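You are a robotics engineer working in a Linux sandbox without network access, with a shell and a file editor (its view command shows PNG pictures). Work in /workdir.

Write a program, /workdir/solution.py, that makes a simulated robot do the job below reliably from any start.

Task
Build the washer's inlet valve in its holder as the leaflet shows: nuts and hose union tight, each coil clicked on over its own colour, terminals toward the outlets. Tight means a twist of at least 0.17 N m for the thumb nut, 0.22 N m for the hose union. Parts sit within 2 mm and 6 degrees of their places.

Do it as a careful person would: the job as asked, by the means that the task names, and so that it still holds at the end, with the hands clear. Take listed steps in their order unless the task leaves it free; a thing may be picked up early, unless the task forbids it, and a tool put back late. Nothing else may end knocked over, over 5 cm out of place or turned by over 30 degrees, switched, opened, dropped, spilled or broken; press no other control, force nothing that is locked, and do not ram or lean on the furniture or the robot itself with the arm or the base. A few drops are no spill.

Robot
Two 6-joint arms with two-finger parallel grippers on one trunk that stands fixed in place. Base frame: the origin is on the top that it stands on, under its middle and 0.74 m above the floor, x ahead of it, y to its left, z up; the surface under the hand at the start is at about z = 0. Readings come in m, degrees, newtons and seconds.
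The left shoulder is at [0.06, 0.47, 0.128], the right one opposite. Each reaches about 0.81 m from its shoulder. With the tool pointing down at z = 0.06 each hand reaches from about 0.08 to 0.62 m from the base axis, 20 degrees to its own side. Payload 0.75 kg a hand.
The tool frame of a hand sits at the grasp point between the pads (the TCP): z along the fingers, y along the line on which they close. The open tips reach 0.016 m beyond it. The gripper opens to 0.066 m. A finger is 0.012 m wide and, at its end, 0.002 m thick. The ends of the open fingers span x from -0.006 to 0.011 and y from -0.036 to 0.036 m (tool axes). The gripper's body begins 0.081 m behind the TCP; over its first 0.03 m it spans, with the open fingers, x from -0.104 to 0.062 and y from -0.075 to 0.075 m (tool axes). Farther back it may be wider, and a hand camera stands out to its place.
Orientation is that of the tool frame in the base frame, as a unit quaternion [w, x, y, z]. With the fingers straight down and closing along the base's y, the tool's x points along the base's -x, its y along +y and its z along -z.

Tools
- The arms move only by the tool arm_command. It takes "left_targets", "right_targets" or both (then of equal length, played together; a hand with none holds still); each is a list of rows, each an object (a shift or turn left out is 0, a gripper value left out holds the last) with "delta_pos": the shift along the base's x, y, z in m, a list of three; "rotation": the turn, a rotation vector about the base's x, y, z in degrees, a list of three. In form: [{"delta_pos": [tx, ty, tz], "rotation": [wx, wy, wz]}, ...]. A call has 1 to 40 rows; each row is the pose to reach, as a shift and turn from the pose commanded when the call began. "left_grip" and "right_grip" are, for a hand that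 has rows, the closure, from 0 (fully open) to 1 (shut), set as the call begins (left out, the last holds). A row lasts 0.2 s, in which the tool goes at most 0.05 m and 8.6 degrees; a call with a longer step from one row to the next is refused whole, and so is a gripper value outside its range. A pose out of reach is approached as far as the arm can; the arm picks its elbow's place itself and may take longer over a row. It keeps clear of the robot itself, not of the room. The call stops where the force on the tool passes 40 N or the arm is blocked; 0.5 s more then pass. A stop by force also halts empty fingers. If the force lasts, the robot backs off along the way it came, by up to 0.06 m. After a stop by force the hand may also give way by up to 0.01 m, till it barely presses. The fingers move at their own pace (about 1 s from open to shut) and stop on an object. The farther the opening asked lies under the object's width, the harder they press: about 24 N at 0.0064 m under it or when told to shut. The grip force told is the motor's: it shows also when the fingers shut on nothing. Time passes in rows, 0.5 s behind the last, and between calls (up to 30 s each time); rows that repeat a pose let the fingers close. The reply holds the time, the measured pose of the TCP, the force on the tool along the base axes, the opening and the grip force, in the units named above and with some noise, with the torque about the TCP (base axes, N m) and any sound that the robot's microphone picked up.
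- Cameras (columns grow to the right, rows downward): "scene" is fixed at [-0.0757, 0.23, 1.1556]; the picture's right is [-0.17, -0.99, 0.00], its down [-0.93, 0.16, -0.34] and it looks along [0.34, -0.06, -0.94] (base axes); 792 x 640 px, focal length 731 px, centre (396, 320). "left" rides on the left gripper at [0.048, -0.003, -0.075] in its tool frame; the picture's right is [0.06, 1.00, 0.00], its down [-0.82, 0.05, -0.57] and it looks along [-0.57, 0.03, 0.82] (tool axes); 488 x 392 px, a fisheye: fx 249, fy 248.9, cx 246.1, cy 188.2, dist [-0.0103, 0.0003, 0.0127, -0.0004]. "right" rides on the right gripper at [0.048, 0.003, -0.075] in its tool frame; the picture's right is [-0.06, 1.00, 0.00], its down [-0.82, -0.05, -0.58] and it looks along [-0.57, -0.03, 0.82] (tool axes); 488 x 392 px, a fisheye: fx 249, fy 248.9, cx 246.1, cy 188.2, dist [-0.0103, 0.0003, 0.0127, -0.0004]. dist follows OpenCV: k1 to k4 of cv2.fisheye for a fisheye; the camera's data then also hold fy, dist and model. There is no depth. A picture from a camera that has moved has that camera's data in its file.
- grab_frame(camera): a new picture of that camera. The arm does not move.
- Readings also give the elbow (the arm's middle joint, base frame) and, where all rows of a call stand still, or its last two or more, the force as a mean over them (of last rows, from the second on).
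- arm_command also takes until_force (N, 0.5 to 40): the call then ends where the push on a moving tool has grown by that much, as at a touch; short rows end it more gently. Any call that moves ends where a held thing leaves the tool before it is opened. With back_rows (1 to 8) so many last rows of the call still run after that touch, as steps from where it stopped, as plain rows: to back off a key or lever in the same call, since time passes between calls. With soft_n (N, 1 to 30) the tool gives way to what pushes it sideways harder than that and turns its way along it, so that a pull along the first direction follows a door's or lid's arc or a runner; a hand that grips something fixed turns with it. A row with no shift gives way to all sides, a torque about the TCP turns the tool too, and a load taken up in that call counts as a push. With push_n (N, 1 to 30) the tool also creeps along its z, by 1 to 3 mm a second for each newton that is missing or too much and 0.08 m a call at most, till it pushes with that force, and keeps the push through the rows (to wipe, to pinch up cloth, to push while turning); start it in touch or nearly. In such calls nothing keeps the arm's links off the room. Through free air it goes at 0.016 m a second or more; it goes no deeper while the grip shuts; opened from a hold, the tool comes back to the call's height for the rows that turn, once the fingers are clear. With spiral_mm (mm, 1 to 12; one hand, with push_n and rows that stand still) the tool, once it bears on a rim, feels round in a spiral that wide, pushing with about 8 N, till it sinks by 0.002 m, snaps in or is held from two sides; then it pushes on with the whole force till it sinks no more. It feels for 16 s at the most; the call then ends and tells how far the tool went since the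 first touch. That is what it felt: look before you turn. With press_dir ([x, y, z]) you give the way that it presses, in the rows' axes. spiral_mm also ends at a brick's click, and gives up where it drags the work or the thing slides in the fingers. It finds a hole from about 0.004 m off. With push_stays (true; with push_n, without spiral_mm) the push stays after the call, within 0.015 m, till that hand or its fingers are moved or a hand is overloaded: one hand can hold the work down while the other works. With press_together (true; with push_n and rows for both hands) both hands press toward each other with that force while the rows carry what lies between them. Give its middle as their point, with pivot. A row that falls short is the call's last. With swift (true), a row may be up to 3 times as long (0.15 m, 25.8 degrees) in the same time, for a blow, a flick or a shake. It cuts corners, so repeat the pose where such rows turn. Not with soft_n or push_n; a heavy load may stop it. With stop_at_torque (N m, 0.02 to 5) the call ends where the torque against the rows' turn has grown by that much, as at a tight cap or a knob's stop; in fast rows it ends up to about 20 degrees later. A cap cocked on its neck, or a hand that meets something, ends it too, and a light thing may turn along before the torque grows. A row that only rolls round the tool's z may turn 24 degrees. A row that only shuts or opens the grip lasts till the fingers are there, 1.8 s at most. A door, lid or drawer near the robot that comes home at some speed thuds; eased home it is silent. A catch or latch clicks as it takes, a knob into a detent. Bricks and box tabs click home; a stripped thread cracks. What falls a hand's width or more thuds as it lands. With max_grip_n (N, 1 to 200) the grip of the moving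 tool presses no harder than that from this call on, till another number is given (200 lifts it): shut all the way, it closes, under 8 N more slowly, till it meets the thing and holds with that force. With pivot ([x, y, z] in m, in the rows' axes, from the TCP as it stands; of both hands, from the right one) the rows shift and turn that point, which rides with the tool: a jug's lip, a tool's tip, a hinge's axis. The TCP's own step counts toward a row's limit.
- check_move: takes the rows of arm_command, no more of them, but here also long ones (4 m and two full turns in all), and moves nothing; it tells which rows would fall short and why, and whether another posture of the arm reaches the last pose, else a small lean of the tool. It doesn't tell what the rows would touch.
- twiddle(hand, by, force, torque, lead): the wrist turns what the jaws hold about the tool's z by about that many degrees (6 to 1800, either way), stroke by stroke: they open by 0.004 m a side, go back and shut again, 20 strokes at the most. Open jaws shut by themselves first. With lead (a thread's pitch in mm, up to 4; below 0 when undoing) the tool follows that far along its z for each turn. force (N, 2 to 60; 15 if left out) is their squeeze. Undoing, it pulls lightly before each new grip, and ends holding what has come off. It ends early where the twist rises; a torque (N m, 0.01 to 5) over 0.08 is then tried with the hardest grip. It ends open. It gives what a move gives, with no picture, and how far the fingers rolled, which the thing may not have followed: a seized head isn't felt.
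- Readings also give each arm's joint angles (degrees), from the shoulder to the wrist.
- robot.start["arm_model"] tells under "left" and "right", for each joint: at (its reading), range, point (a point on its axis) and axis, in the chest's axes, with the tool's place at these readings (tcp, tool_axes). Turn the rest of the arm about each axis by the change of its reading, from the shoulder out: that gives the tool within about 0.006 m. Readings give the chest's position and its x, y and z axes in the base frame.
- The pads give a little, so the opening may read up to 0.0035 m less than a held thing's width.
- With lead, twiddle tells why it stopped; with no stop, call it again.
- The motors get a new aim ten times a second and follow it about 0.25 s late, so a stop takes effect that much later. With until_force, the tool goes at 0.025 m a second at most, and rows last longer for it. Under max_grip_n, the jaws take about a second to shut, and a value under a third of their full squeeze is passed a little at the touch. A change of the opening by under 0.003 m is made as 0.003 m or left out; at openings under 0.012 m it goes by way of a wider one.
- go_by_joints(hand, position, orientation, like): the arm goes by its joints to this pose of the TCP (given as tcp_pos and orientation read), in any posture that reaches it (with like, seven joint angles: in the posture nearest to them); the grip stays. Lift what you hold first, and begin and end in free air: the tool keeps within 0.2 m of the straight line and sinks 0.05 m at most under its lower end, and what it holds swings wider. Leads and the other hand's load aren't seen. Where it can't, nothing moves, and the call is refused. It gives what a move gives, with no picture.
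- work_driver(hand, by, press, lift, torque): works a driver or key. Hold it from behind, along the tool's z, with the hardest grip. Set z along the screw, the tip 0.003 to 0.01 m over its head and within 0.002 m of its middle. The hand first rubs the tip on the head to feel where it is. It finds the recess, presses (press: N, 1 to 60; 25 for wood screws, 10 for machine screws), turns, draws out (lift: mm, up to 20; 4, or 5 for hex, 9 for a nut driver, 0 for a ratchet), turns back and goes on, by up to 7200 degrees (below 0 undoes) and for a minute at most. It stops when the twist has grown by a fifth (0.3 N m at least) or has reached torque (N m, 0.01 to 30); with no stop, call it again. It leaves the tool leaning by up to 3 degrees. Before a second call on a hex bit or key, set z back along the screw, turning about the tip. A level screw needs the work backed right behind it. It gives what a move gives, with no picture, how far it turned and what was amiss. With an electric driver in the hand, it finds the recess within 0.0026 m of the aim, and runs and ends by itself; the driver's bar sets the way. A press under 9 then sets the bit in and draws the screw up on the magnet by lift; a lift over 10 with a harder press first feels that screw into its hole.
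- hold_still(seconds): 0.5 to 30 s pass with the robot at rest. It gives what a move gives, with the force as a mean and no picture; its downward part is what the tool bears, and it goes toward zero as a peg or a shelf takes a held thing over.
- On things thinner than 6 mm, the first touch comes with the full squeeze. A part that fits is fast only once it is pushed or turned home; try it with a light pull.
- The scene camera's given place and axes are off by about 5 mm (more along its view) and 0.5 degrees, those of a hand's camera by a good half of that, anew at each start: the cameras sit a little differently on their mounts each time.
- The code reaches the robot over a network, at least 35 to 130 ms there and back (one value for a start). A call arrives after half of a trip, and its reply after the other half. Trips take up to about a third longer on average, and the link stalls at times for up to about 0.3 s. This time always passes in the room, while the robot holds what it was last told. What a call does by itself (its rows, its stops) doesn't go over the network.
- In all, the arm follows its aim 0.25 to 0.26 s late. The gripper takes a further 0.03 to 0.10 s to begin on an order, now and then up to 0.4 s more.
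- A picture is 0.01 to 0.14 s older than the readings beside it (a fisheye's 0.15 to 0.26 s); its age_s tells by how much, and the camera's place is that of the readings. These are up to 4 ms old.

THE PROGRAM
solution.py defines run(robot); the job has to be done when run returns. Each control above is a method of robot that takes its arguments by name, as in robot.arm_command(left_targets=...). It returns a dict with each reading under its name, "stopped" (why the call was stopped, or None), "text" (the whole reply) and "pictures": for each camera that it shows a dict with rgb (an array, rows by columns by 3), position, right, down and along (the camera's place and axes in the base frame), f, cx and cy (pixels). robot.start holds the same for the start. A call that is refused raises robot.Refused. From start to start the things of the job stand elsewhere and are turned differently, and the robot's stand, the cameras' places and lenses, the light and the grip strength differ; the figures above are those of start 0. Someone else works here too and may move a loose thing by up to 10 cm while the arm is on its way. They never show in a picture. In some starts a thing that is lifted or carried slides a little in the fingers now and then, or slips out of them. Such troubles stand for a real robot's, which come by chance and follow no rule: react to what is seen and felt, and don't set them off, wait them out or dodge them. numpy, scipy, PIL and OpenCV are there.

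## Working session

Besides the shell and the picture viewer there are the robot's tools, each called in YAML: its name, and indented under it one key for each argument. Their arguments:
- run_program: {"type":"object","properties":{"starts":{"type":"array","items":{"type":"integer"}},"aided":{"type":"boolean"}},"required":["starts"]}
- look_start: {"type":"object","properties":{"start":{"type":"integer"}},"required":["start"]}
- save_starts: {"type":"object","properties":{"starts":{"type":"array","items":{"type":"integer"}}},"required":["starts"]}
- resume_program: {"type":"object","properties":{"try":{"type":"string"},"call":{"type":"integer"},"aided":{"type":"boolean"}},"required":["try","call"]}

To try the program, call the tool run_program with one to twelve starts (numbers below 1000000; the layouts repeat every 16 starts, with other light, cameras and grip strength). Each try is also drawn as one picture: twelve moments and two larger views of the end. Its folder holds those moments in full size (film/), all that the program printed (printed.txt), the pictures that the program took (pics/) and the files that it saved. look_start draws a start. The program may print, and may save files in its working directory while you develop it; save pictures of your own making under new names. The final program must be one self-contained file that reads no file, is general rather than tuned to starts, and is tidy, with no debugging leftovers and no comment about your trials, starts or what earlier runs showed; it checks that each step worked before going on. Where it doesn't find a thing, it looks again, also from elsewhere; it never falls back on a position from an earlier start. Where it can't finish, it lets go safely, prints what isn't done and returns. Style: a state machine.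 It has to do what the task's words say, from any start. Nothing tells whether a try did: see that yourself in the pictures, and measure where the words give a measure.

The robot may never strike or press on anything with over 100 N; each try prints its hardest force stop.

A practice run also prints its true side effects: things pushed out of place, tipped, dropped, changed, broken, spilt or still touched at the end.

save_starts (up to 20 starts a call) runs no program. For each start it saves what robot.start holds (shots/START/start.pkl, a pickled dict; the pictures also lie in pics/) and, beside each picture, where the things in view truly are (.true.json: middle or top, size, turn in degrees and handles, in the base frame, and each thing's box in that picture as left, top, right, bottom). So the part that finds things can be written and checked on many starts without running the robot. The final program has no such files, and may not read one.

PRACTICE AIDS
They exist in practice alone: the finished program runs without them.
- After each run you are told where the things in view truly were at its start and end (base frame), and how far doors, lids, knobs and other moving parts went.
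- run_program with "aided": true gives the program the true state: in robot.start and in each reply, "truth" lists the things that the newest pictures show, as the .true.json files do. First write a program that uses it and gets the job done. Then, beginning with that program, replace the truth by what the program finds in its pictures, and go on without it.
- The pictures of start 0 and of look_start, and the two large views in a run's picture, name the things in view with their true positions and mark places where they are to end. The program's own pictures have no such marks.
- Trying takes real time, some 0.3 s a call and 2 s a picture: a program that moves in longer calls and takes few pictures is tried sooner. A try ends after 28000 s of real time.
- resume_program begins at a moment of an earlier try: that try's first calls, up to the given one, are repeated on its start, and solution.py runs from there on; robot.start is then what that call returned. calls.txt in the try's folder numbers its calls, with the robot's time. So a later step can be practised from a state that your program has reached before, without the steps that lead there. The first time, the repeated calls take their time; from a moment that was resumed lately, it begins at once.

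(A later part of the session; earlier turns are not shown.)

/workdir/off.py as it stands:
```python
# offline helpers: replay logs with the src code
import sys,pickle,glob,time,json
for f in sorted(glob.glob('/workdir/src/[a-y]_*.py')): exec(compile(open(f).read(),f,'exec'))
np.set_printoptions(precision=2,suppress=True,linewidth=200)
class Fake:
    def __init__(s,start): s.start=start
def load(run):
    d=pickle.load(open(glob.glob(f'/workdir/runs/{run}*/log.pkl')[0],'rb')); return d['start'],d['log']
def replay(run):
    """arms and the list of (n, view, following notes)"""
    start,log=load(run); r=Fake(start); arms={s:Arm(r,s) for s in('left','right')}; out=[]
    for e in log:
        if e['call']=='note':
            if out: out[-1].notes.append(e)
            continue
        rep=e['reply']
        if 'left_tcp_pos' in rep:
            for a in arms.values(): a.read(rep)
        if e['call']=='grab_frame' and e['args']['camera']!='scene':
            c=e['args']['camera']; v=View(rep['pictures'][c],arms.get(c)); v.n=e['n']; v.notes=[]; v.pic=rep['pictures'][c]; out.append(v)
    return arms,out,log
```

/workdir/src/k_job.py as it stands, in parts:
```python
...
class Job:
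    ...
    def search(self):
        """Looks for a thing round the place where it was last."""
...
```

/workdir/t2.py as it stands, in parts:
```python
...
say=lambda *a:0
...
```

```bash
cd /workdir; sed -n 290,570p src/k_job.py; cat src/z_run.py; cat exp/rec.py; cat exp/drop.py; cat exp/x.py; cat ed.py
```

```text
            shifts = np.outer(np.linspace(-3 * MM, 3 * MM, 9), np.cross(EY, down))
            seen = self.load_in(view, [self.held.moved(shift) for shift in shifts], spread=UNMOVED)
            say("plunger", seen.support, self.held.way_to(seen.pose))  # DEV
            if seen.support > 0.25:
                self.held = self.held_look = seen.pose
        still = self.load_in(view, [self.held_look])
        moved = self.load_in(view, [pads.moved(slide * MM * down, swing * DEG * EY) @ pads.inverse @ self.held_look
                                    for slide in (0, 3, 6, 9) for swing in (0, -10, 10, -22, 22)])
        seen = moved if moved.support > max(still.support + 0.18, 0.45) else still
        slid = self.held_look.way_to(seen.pose)
        say("in hand", still.support, moved.support, self.arm.opening, slid, self.held_look.way_to(moved.pose))  # DEV
        if seen is moved or (seen.support > 0.45 and np.abs(slid[[0, 2, 4]] / (2 * MM, 3 * MM, 4 * DEG)).max() > 1):
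            self.held, self.held_look = self.held.moved(slid[:3], slid[3:]), seen.pose
            say("SLID")  # DEV
        return view

    def carry(self):
        arm, route = self.arm, self.route
        if route.relay:
            self.travel((route.goal @ route.hold).raised(10 * MM))
            self.look_at_load()
            return self.set_down
        self.travel((self.seat() @ self.turned).raised(self.step.entry + 10 * MM) @ self.held.inverse)
        view = self.look_at_load()
        if self.built:
            body, load = self.built[0], Thing(self.thing.kind, view.tool @ self.held)
            seen = fit(BODY, body.pose, [view], IN_POCKET, (2, 1.5, 1.5), [load] + self.built[1:])
            say("body", seen.support, body.pose.way_to(seen.pose))  # DEV
            if seen.support > 0.25:
                body.pose = seen.pose
        self.play = np.zeros(3)
        if self.thing.kind is SEAL:         # the strainer, whose stem it goes over, may stand a little off the middle
            strainer = self.seat() @ Pose(-FLANGE * MM * EZ)
            seen = fit(STRAINER, strainer, [view], IN_POCKET, (2, 1.5, 1.5), [load])
            self.play = (seen.pose.p - strainer.p) * (seen.support > 0.4)
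            say("play", seen.support, self.play * 1000)  # DEV
        return self.put_in

    # ------------------------------------------------------------ putting in

    def height_over(self, seat):
        return (self.arm.pose @ self.held).p[2] - seat.p[2]

    def lower(self, seat):
        """Feeds the load down toward a seat till it is there or bears on something; tells how far above it it is."""
        arm = self.arm
        while self.height_over(seat) > -0.5 * MM:
            before = self.height_over(seat)
            arm.move(seat.raised(max(before - 7 * MM, -2 * MM)) @ self.held.inverse, pace=0.004, free=False)
            if before - self.height_over(seat) < 2 * MM:
                arm.dip(3 * MM)
                if before - self.height_over(seat) < 2 * MM:
                    break
        say("down", seat.way_to(arm.pose @ self.held), arm.force)  # DEV
        return self.height_over(seat)

    def enter(self, aim, level):
        """Lines the load up just over the height at which it meets a guide, and dips it in."""
        arm = self.arm
        arm.move(aim.raised(level + 3 * MM) @ self.held.inverse, pace=0.005, free=level == self.step.entry)
        arm.settle(aim.raised(level), self.held, 0.45 * MM, 1.7 * MM, (0.4 if self.thing.kind.period else 5) * DEG, 3 * MM)
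        say("hover", arm.tries, aim.way_to(arm.pose @ self.held))  # DEV
        arm.dip(self.height_over(aim) - level + 3 * MM)
        say("dip", aim.way_to(arm.pose @ self.held), arm.force)  # DEV

    def release(self):
        arm = self.arm
        top = max(self.skyline, self.load.top) if self.held else self.skyline
        arm.relax(max(self.grip.width + 2 * (PICK_GAP if self.route.relay else PLACE_GAP), arm.opening))
        self.held = None
        self.rise(top)

    def set_down(self):
        """Leaves the load on the table: for the other hand, or to drop into a better stance."""
        thing, goal = self.thing, self.route.goal
        self.lower(thing.kind.grounded(goal @ self.route.hold @ self.held) if thing.fallen else goal)
        self.release()
        if thing.fallen:
            thing.pose, self.troubles = goal, self.troubles + 1
            return self.search if self.troubles <= self.PATIENCE else self.give_up
        seen = fit(thing.kind, goal, [self.arm.view()], reaches=(8, 6, 4, 3, 2, 1.5))
        say("relayed", seen, goal.way_to(seen.pose))  # DEV
        thing.pose = seen.pose
        if seen.support < 0.33:
            raise Trouble("it is not where it was set down")
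        return self.choose

    def put_in(self):
        """Enters the load guide by guide; where it bears on a rim, lifts it a little and tries again beside."""
        arm, step = self.arm, self.step
        seat, level = (self.seat() @ self.turned).moved(self.play), step.entry
        arm.clicked = False
        for _ in range(3 + len(step.guides)):
            aim = seat.moved(hand_axes(heading_and_lean(arm.pose.R)[0]) @ FEELERS[self.misses % len(FEELERS)])
            self.enter(aim, level)
            ahead = step.guides[step.guides < level - 5 * MM]
            goal = ahead[0] + 5 * MM if len(ahead) else step.rest
            left = self.lower(aim.raised(goal))
            if left > 3 * MM and step.kind is SEAL:         # a catch swings it in the light grip
                self.misses = len(FEELERS)
                break
            if left > 3 * MM:
                level = step.entry if goal + left > step.entry - 2 * MM else goal + left
                self.misses += 1
            elif len(ahead):
                level = ahead[0]
            else:
                return self.screw if step.kind in THREADS else self.press if step.kind is COIL else self.let_go
        raise Trouble("it does not go in")

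    def regrip(self, angle, height, spot=FINGERTIPS):
        """Opens, rolls back to an angle and takes hold again, with that spot of the tool that far above the seat."""
        arm = self.arm
        if arm.opening < self.grip.width + PLACE_GAP:
            arm.relax(self.grip.width + 2 * PLACE_GAP)
        arm.send(arm.rolled(angle, 22 * DEG))
        tips = Pose(self.seat().p + height * EZ, hand_axes(heading_and_lean(arm.pose.R)[0]))
        if np.hypot(*((arm.pose @ spot).p - tips.p)[:2]) > 6 * MM:
            raise Trouble("the hand is pushed off")
        arm.settle(tips, spot, 0.9 * MM, 1.2 * MM, 8 * DEG)
        arm.grip(0)
        say("regrip", arm.tries, ((arm.pose @ spot).p - self.seat().p) * 1000, arm.opening)  # DEV
        if not self.holding():
            raise Trouble("the fingers did not get it")

    def screw(self):
        """Turns a nut or the union down stroke by stroke, till it meets its seat and comes tight."""
        arm, grip, rise = self.arm, self.grip, self.step.rest
        pitch, tight = THREADS[self.thing.kind]
        self.thing.pose, self.held = self.seat() @ self.turned, None
        arm.relax(grip.width + 2 * PLACE_GAP)
        first, last = arm.roll_range()
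        for _ in range(int(2 * np.pi * (rise / pitch + 4) / (last - first))):
            self.regrip(first, grip.span[0] + rise)
            before = arm.joints[5]
            arm.bear_down(1.5 * MM)
            met = arm.twist(last, 12 * DEG, 0.6 * tight)
            rise = max(rise - pitch * abs(arm.joints[5] - before) / (2 * np.pi), 0)
            say("stroke", met, (arm.joints[5] - before) / DEG, ((arm.pose @ FINGERTIPS).p - self.seat().p) * 1000, arm.opening, arm.torque)  # DEV
            if met and self.tighten(first, min(rise, 1 * MM), tight):
                return self.let_go
        raise Trouble("it does not come tight")

    def tighten(self, first, rise, tight):
        """Short strokes, each from a fresh grip, till they meet more than the twist asked for and get no further;
        tells whether they did."""
        arm, met = self.arm, 0
        for start in first + np.arange(8) * 7 * DEG:
            self.regrip(start, self.grip.span[0] + rise, PADS)
            met += arm.twist(start + 35 * DEG, 5 * DEG, 1.3 * tight)
            say("tighten", met, (arm.chain.screw * arm.joints[5] - start) / DEG, ((arm.pose @ PADS).p - self.seat().p) * 1000, arm.opening, arm.torque)  # DEV
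            if met > (1 if arm.chain.screw * arm.joints[5] - start < 10 * DEG else 3):
                return True
        return False

    def screw_again(self):
        """Brings the open hand up, and down again round the thing in its seat."""
        if self.arm.pose.p[2] < self.skyline + 30 * MM:
            self.release()
        self.use(self.route.arm)
        tool = self.thing.pose.raised(self.step.rest) @ self.route.hold
        above = tool.raised(self.thing.kind.height)
        self.travel(above, self.grip.width + 2 * PLACE_GAP)
        self.arm.settle(above, height=2 * MM, yaw=5 * DEG)
        self.arm.move(tool, pace=0.005)
        return self.screw

    def press(self):
        """Pushes a coil till it clicks."""
        arm = self.arm
        if not arm.clicked:
            arm.push(arm.pose, 33)
        say("press", arm.clicked, self.seat().way_to(arm.pose @ self.held))  # DEV
        if arm.clicked:
            return self.let_go
        self.let_go()
        return self.tamp

    def tamp(self):
        """Presses on a thing from above with the fingertips."""
        self.use(self.route.arm)
        arm, thing = self.arm, self.thing
        opening, height = np.array(STRADDLE[thing.kind]) * MM
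        tool = Pose(thing.pose.p + height * EZ, (thing.pose @ self.route.hold).R) @ PADS.inverse
        self.travel(tool.raised(self.step.entry + 4 * MM), opening)
        arm.settle(tool.raised(self.step.entry + 2 * MM), height=2 * MM)
        if thing.kind is COIL:
            arm.move(tool.raised(6 * MM), pace=0.005)
            arm.settle(tool.raised(6 * MM), height=2 * MM)
        arm.clicked = False
        arm.push(tool, 33 if thing.kind is COIL else 8)
        say("tamped", arm.clicked, tool.way_to(arm.pose))  # DEV
        self.rise(self.skyline)
        if thing.kind is COIL and not arm.clicked:
            raise Trouble("it does not click")
        return self.check

    def let_go(self):
        self.thing.pose = self.seat() @ self.turned
        self.release()
        return self.check

    def inspect(self, views):
        """Whether the views show the thing at its seat, and whether it sits right there."""
        seat, kind, blockers = self.thing.pose, self.thing.kind, self.thing.neighbours(self.room.things)
        if kind in MOUTHS:          # their edges are faint in the body, but what they cover is dark
            others = [thing for thing in self.built[1:] if np.hypot(*(thing.pose.p - seat.p)[:2]) > 10 * MM]
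            say("covered", [colour_of(self.thing, [view], MOUTHS[kind], others)[0].round(2).item() for view in views])  # DEV
            return all(colour_of(self.thing, [view], MOUTHS[kind], others)[0] > 0.25 for view in views), True
        home = fit(kind, seat, views, IN_SEAT, (2.5, 2, 1.5, 1.5), blockers)
        high = best_fit(kind, [seat.raised(z * MM) for z in (4, 8, 12)], views, IN_SEAT, blockers=blockers)
        seen = high if high.support > home.support + 0.1 else home
        off = seat.way_to(seen.pose)
        say("placed", home.support, high.support, off, colour_of(seen, views))  # DEV
        cocked = kind is SEAL and seen.support < 0.45
        return (seen.support > (0.3 if coloured_like(kind, colour_of(seen, views)) else 0.55),
                np.abs(off[:5] / np.r_[2 * MM, 2 * MM, 2.5 * MM, 6 * DEG, 6 * DEG]).max() < 1 and not cocked)

    def check(self):
        """Looks whether the thing sits in its seat; from more sides where one view leaves a doubt."""
        arm, thing, kind = self.arm, self.thing, self.thing.kind
        arm.move(arm.pose.raised(12 * MM), opening=0.05)
        views = [arm.view()] + ([arm.side_view()] if kind is PLUNGER else [])
        there, right = self.inspect(views)
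        if kind is BODY or not (there and right):
            views = self.look_round(thing.pose.p, 0.04) + views * (kind not in MOUTHS)
            there, right = self.inspect(views)
        if not there:
            raise Trouble("it is not in its seat")
        if not right:
            print("%s: it does not sit right" % self.step.name)
            self.troubles += 1
            if self.troubles > self.PATIENCE:
                return self.give_up
            return self.screw_again if kind in THREADS else self.tamp if self.troubles % 3 else self.choose
        if kind is BODY:
            thing.pose = fit(BODY, thing.pose, views, blockers=thing.neighbours(self.room.things)).pose
            self.rings = ring_colours(thing, views)
            say("rings", self.rings)  # DEV
        self.built.append(thing)
        self.todo.pop(0)
        self.thing, self.troubles, self.misses = None, 0, 0
        return self.choose

    # ------------------------------------------------------------ when things go wrong, and the end

    def recover(self):
        """Comes up from where the hand is; goes on with its load, or looks for the thing again."""
        arm = self.arm
        if self.held and self.holding():
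            self.rise((arm.pose @ self.held).p[2] + self.step.entry)
            if self.misses >= len(FEELERS):         # it may not lie in the fingers as thought: take it anew
                self.route, self.misses = (asides(self.room, self.thing, self.route) + [self.route])[0], 0
            return self.carry
        if self.held:
            self.thing.pose = upright(*self.load.middle[:2])
        if self.thing:
            self.release()
        return self.search

    def give_up(self):
        """Leaves a load on a free spot, or where it came from."""
        if self.held and self.holding():
            place = ([route.goal for route in asides(self.room, self.thing, self.route)] + [self.route.start])[0]
            self.rise(self.skyline)
            self.travel(place.raised(20 * MM) @ self.held.inverse)
            self.lower(place)
        if self.thing:
            self.release()
        return self.finish

    def finish(self):
        print("Not done: " + ", ".join(step.name for step in self.todo) if self.todo else "The valve is built.")
        self.park()
        return None


def run(robot):
    Job(robot).run()


# ---- development recorder
import pickle as _pk, traceback as _tb, time as _time, io as _io, glob as _glob, sys as _sys
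RESUME = None   # (run folder, checkpoint number)
STOP = None     # stop when this many steps are built
class Rec:
    def __init__(s, robot):
        s._r = robot; s.start = robot.start; s.Refused = robot.Refused; s.log = []; s.n = 0; s.t = 0
    def __getattr__(s, name):
        f = getattr(s._r, name)
        def g(**k):
            r = f(**k); s.n += 1; s.t = r.get('time_s', s.t)
            s.log.append({'n': s.n, 'call': name, 'args': k, 'reply': r}); return r
        return g
    def note(s, **k): s.log.append({'n': s.n, 'call': 'note', **k})
    def save(s): _pk.dump({'start': s.start, 'log': s.log}, open('log.pkl', 'wb'))
def _fmt(x):
    if isinstance(x, Thing): return '%s %s y%.1f s%.2f' % (x.kind.name, np.round(x.pose.p * 1000, 1), x.pose.yaw / DEG, x.support)
    if isinstance(x, np.ndarray) and x.shape == (6,): return '[%.1f %.1f %.1f | %.1f %.1f %.1f]' % (*(x[:3] * 1000), *np.degrees(x[3:]))
    if isinstance(x, (float, np.floating)): return '%.4g' % x if abs(x) < .1 else '%.2f' % x
    return str(x)
_print = print
def say(*a):
    with open('say.txt', 'a') as f: _print('%d/%.0f' % (REC.n, REC.t), *map(_fmt, a), file=f)
def tell(*a): say('!!', *a); _print('%d' % REC.n, *[str(x)[:300] for x in a], flush=True)
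def extra(arm): return [line[:90] for line in arm.reply["text"].split("\n") if not line.startswith(("left", "right", "chest", "time"))]
class _P(_pk.Pickler):
    def persistent_id(s, o):
        if o is REC: return ('rec',)
        if isinstance(o, type) and globals().get(o.__name__) is o and o.__module__ == Pose.__module__: return ('g', o.__name__)
        if isinstance(o, Kind): return ('g', next(k for k, v in globals().items() if v is o))
        if isinstance(o, Step) and o in STEPS: return ('step', STEPS.index(o))
        if isinstance(o, Grip): return ('grip', next(k for k, v in globals().items() if isinstance(v, Kind) and GRIPS.get(v) is o))
        if isinstance(o, View):
            if not hasattr(o, 'file'):
                o.file = 'view%d_%d.pkl' % (REC.n, id(o)); d = {k: v for k, v in o.__dict__.items() if k not in ('image', 'clear', 'arm')}
                _P(open(o.file, 'wb')).dump((o.arm.side, d))
            return ('view', o.file)
    def reducer_override(s, o):
        if not isinstance(o, type) and type(o).__module__ == Pose.__module__ and hasattr(o, '__dict__') and not callable(type(o).__dict__.get('__get__')) and type(o).__name__ in globals():
            return object.__new__, (type(o),), o.__dict__
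        return NotImplemented
class _U(_pk.Unpickler):
    views = {}
    def persistent_load(s, p):
        if p[0] == 'rec': return REC
        if p[0] == 'g': return globals()[p[1]]
        if p[0] == 'step': return STEPS[p[1]]
        if p[0] == 'grip': return GRIPS[globals()[p[1]]]
        if p[1] not in _U.views:
            side, d = _U(open(_glob.glob('/workdir/runs/*/' + p[1])[0], 'rb')).load(); v = object.__new__(View); v.__dict__.update(d); v.side = side; _U.views[p[1]] = v
        return _U.views[p[1]]
def restore(folder, n):
    job, name = _U(open(_glob.glob('/workdir/runs/%s*/ck%d_*.pkl' % (folder, n))[-1], 'rb')).load()
    for a in job.arms: hasattr(a, 'commanded') or a.note_aim(a.aim)
    for v in _U.views.values(): v.arm = job.arms[v.side == 'right']
    return job, name
class Stop(BaseException): pass
def checkpoint(job, state):
    if not _glob.glob('ck%d_*.pkl' % REC.n): _P(open('ck%d_%s.pkl' % (REC.n, state.__name__), 'wb')).dump((job, state.__name__))
    if STOP is not None and len(job.built) >= STOP and state.__name__ == 'choose': raise Stop
def run(robot):
    rec = Rec(robot); globals()['REC'] = rec; globals()['print'] = tell
    np.set_printoptions(precision=2, suppress=True, linewidth=200)
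    try:
        if RESUME and robot.start['time_s'] > 1:
            job, name = restore(*RESUME); rec.n = RESUME[1]; job.__dict__.pop('survey', 0); job.begin = getattr(job, name); globals().get('patch', id)(job); job.run()
        else: main(rec)
    except Stop: pass
    except Exception: _print(_tb.format_exc()[-1500:])
    rec.save()
# dev: drop things on purpose and let the job stand them up again
def true_of(job,p):
    T=[t for t in job.arm.reply.get('truth',[]) if np.hypot(*(np.array(t['centre'][:2])-p[:2]))<.025 and max(t['size'])<.05]
    return [(t['name'],t['centre'],t['yaw'],t.get('tilt')) for t in T]
_choose=Job.choose; _carry=Job.carry; _search=Job.search
def choose(s):
    if not s.built:
        s.built=[Thing(BODY,s.room.of_kind(HOLDER)[0].pose@BODY_IN_HOLDER)]; s.rings=['red','yellow','green']
        s.todo=[STEPS[k] for k in TESTS[int(abs(s.built[0].pose.p[0])*1e6)%1 if len(TESTS)==1 else WHICH(s)]]; s.dropped=0; s.drops=0
    while s.todo:
        F=[t for t in s.room.of_kind(s.todo[0].kind) if t.fallen]
        for t in F: say('FALLEN',t,t.pose.tilt/DEG,true_of(s,t.middle))
        if F and s.troubles<=s.PATIENCE: s.thing=F[0]; s.dropped=2; break
        if s.dropped==2 or s.drops>=2 or s.troubles>s.PATIENCE or (s.drops and s.todo[0].kind not in PINCHES and not getattr(s,'again',0)):
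            tell('TEST',s.todo[0].name,'fell' if s.dropped==2 else 'never fell','FAILED' if F else 'ok',s.troubles)
            for t in F: t.kind=RACK if 0 else t.kind; s.built.append(t)
            s.todo.pop(0); s.dropped=s.drops=s.troubles=0; s.thing=None
        else: break
    return _choose(s)
choose.__name__='choose'; Job.choose=choose
def carry(s):
    if s.thing.fallen: return _carry(s)
    a=s.arm; spot=next(free_spots([a],s.room,s.thing,1)); s.drops+=1
    lean=heading_and_lean(s.route.hold.R)[1]
    for pitch in (PITCH,70,60):
        tool=Pose(spot+HEIGHT*EZ,hand_axes(a.azimuth(spot),pitch*DEG))
        if a.posture(tool) is not None and a.posture(tool.raised(.04)) is not None: break
    s.travel(tool); a.grip(s.grip.width+12*MM); a.wait(1.0); say('DROPPED',pitch,a.pose.p*1000)
    return s.recover
carry.__name__='carry'; Job.carry=carry
def give_up(s):
    s.release(); s.troubles=99; return s.choose
Job.give_up=give_up
PITCH,HEIGHT=80,.085
Job.PATIENCE = 8
def edit(f,*pairs):
    s=open(f).read()
    for a,b in pairs:
        if isinstance(a,tuple):
            i=s.index(a[0]); j=s.index(a[1],i); s=s[:i]+b+s[j:]
        else:
            assert a in s,(f,a); s=s.replace(a,b)
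    open(f,'w').write(s)
```

```bash
cd /workdir; cat t9.py; cat ds.py; cat rm.py; grep -h tamped runs/*/say.txt | tail -20; ls runs | tail -30; df -h . | tail -1
```

```text
exec(open('/workdir/ds.py').read())
say=lambda *a:_print(*map(_fmt,a))
for run,n,ks in (('036_start44',460,(464,473)),('036_start33',1122,(1123,1134)),('036_start33',1187,(1188,1200)),('036_start33',1155,(1156,1167)),('036_start33',1220,(1221,1232)),('030_start34',1474,(1475,1486))):
    n=[m for m,s in cks(run) if s=='search' and abs(m-n)<6][0]
    job,_=ck(run,n); VV=run_views(run,job); V=[v for k,v in VV.items() if ks[0]<=k<=ks[1]]
    things=[t for t in job.room.things if t is not job.thing]; place=job.thing.middle; t0=time.time()
    F=find_lost(job.thing.kind,0,EdgeMaps(V,*(place[:2]+[[-.17],[.17]])),1,things); say(run,n,len(V),'->',*F,*[f.pose.tilt/DEG for f in F],time.time()-t0)
# builds v/checks.pkl : for each check, the job state and its views
exec(open('/workdir/hh.py').read().split("if __name__")[0])
def dataset(runs,state):
    for run in runs:
        C=cks(run); job0,_=ck(run,[n for n,s in C if s=='choose'][0]); VV=run_views(run,job0); start,log=load(run); E={e['n']:e for e in log if e['call']!='note'}
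        for (n,s),(m,_) in zip(C,C[1:]+[(9999,0)]):
            if s==state:
                job,_=ck(run,n); V=[(k,v) for k,v in VV.items() if n<k<=m]
                if V: yield run,n,job,[v for k,v in V],[E[k]['reply'].get('truth',[]) for k,v in V]
def looks(runs):
    """(run,n,job at carry,views of the choose/take state before it)"""
    for run in runs:
        C=cks(run); job0,_=ck(run,[n for n,s in C if s=='choose'][0]); VV=run_views(run,job0)
        for (n,s),(m,t) in zip(C,C[1:]):
            if t=='carry' and s=='choose':
                job,_=ck(run,m); V=[v for k,v in VV.items() if n<k<=m]
                if V: yield run,m,job,V
# offline: take_stock + choose for every step on the saved surveys
exec(open("/workdir/off.py").read()); exec(open("/workdir/sv.py").read().replace("from off import *",""))
exec(open('/workdir/exp/rec.py').read())
class _R: start=None; Refused=Exception
REC=Rec(_R())
def job_of(s):
    A,V=survey(s); j=object.__new__(Job); j.arms=A; j.arm=A[0]; j.room,j.built,j.todo=Room(),[],list(STEPS); j.surveys=1; j.thing=j.held=None; j.rings=['red','yellow','green']
    ok=j.take_stock(V,TABLE); j.room.map_table(V); return j,ok
if __name__=='__main__':
  _say=say
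  for s in map(int,sys.argv[1:]):
    t0=time.time(); say=lambda *a:0; j,ok=job_of(s); print('start',s,ok,'%.0f s'%(time.time()-t0)); out=[]
    while j.todo:
        t0=time.time()
        try: j.choose()
        except Trouble as e: out.append('%s: %s'%(j.todo.pop(0).name,e)); continue
        r=j.route; out.append('%s %s%.1f%s(%d)%s'%(j.step.kind.name[-5:],r.arm.side[0],r.cost,'R'*r.relay,heading_and_lean(r.hold.R)[1][:2].round(2).__abs__().max()/DEG,'[%.0fs]'%(time.time()-t0) if time.time()-t0>3 else '')); j.thing.pose=r.goal
        if not r.relay: j.built.append(j.thing); j.todo.pop(0); j.thing=None
        if len(out)>30: break
    print('  '+'; '.join(out),flush=True)
472/797 tamped False [1.8 3.9 1.3 | 1.6 -0.5 -0.1]
517/870 tamped False [0.1 3.7 1.9 | 1.4 -0.7 0.0]
550/930 tamped False [2.6 5.6 1.0 | 1.6 -0.7 -0.1]
443/767 tamped False [2.3 0.9 0.6 | 0.7 -0.3 -0.3]
474/828 tamped False [2.6 2.4 0.6 | 1.4 -0.6 0.0]
505/888 tamped False [2.4 3.0 0.9 | 1.2 -0.7 -0.2]
317/572 tamped False [3.1 -5.5 2.5 | -1.6 -0.8 -0.3]
415/759 tamped False [2.6 4.8 3.1 | 1.9 -0.7 0.1]
449/824 tamped False [0.6 2.9 1.0 | 1.0 -0.2 0.0]
478/882 tamped False [0.6 1.6 1.5 | 0.6 -0.1 0.3]
606/1132 tamped False [3.3 4.1 5.9 | 1.7 -0.8 -0.0]
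1545/2748 tamped False [2.5 -2.6 0.1 | -2.2 -1.3 -0.1]
1565/2774 tamped False [1.1 -3.3 0.3 | -1.8 -1.2 -0.2]
1583/2798 tamped False [1.2 -2.4 -0.3 | -1.4 -1.2 -0.2]
1061/1890 tamped False [1.3 -1.8 7.9 | -0.5 -0.4 0.4]
026_start37
027_start32
027_start33
027_start34
027_start35
028_start32
028_start33
028_start34
028_start35
029_start34
030_start34
031_start17
031_start18
032_start38
032_start39
032_start40
032_start41
033_start38
033_start39
033_start40
033_start41
034_start41
034_start42
034_start43
034_start54
035_start54
036_start33
036_start34
036_start44
036_start45
/dev/vda        252G   13G   69G  15% /
```

```bash
cd /workdir; python3 - <<'E'
import glob,re,collections
D=collections.defaultdict(list)
for f in sorted(glob.glob('runs/03[346]*/say.txt')):
    k=None
    for l in open(f):
        if ' == ' in l: k=re.sub(r'(left|right|middle) ','',re.search(r'== (.*?) (left|right) \d',l)[1])
        m=re.search(r'placed (\S+) (\S+) \[(.*?)\]',l)
        if m: D[k].append((float(m[1]),float(m[2]),[float(x) for x in m[3].replace('|','').split()]))
import numpy as np
np.set_printoptions(precision=2,suppress=True,linewidth=200)
for k,v in D.items():
    print(k,len(v),'home',np.sort([a for a,_,_ in v])[:14],'maxoff',np.abs([c for _,_,c in v]).max(0), 'p80',np.percentile(np.abs([c for _,_,c in v]),80,axis=0))
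E
```

```text
valve body 22 home [0.6  0.62 0.65 0.65 0.66 0.66 0.66 0.67 0.67 0.68 0.69 0.69 0.69 0.7 ] maxoff [0.8 0.7 0.5 0.3 0.5 0.3] p80 [0.6  0.4  0.4  0.1  0.38 0.1 ]
diaphragm 33 home [0.35 0.39 0.51 0.55 0.65 0.7  0.7  0.73 0.73 0.74 0.75 0.76 0.76 0.78] maxoff [0.6 0.4 2.3 2.4 1.9 0. ] p80 [0.2  0.3  1.1  1.36 0.6  0.  ]
clamp plate 13 home [0.34 0.36 0.4  0.41 0.43 0.47 0.5  0.55 0.55 0.58 0.59 0.6  0.69] maxoff [0.8 1.8 7.9 1.5 3.2 0.4] p80 [0.5  0.86 5.24 0.74 1.16 0.2 ]
thumb nut 20 home [0.3  0.33 0.34 0.34 0.35 0.43 0.47 0.53 0.53 0.54 0.58 0.59 0.61 0.61] maxoff [1.3 1.2 4.  2.8 3.2 0. ] p80 [0.54 0.72 1.6  1.6  1.84 0.  ]
strainer 8 home [0.32 0.65 0.67 0.71 0.71 0.72 0.73 0.74] maxoff [1.3 0.9 1.6 1.4 1.6 0. ] p80 [0.76 0.8  1.4  1.4  1.18 0.  ]
seal 11 home [0.22 0.27 0.38 0.49 0.5  0.52 0.55 0.56 0.64 0.7  0.7 ] maxoff [0.6 0.9 8.1 3.  2.2 0. ] p80 [0.6 0.5 3.6 2.  2.  0. ]
hose union 9 home [0.3  0.3  0.31 0.39 0.43 0.45 0.46 0.61 0.69] maxoff [0.9 0.8 2.4 0.6 0.8 0. ] p80 [0.48 0.54 1.74 0.54 0.5  0.  ]
coil 22 home [0.54 0.67 0.68 0.72 0.73 0.74 0.75 0.76 0.76 0.77 0.77 0.77 0.78 0.78] maxoff [0.5 0.9 1.1 1.  1.2 1. ] p80 [0.38 0.5  0.58 0.88 0.4  0.6 ]
```

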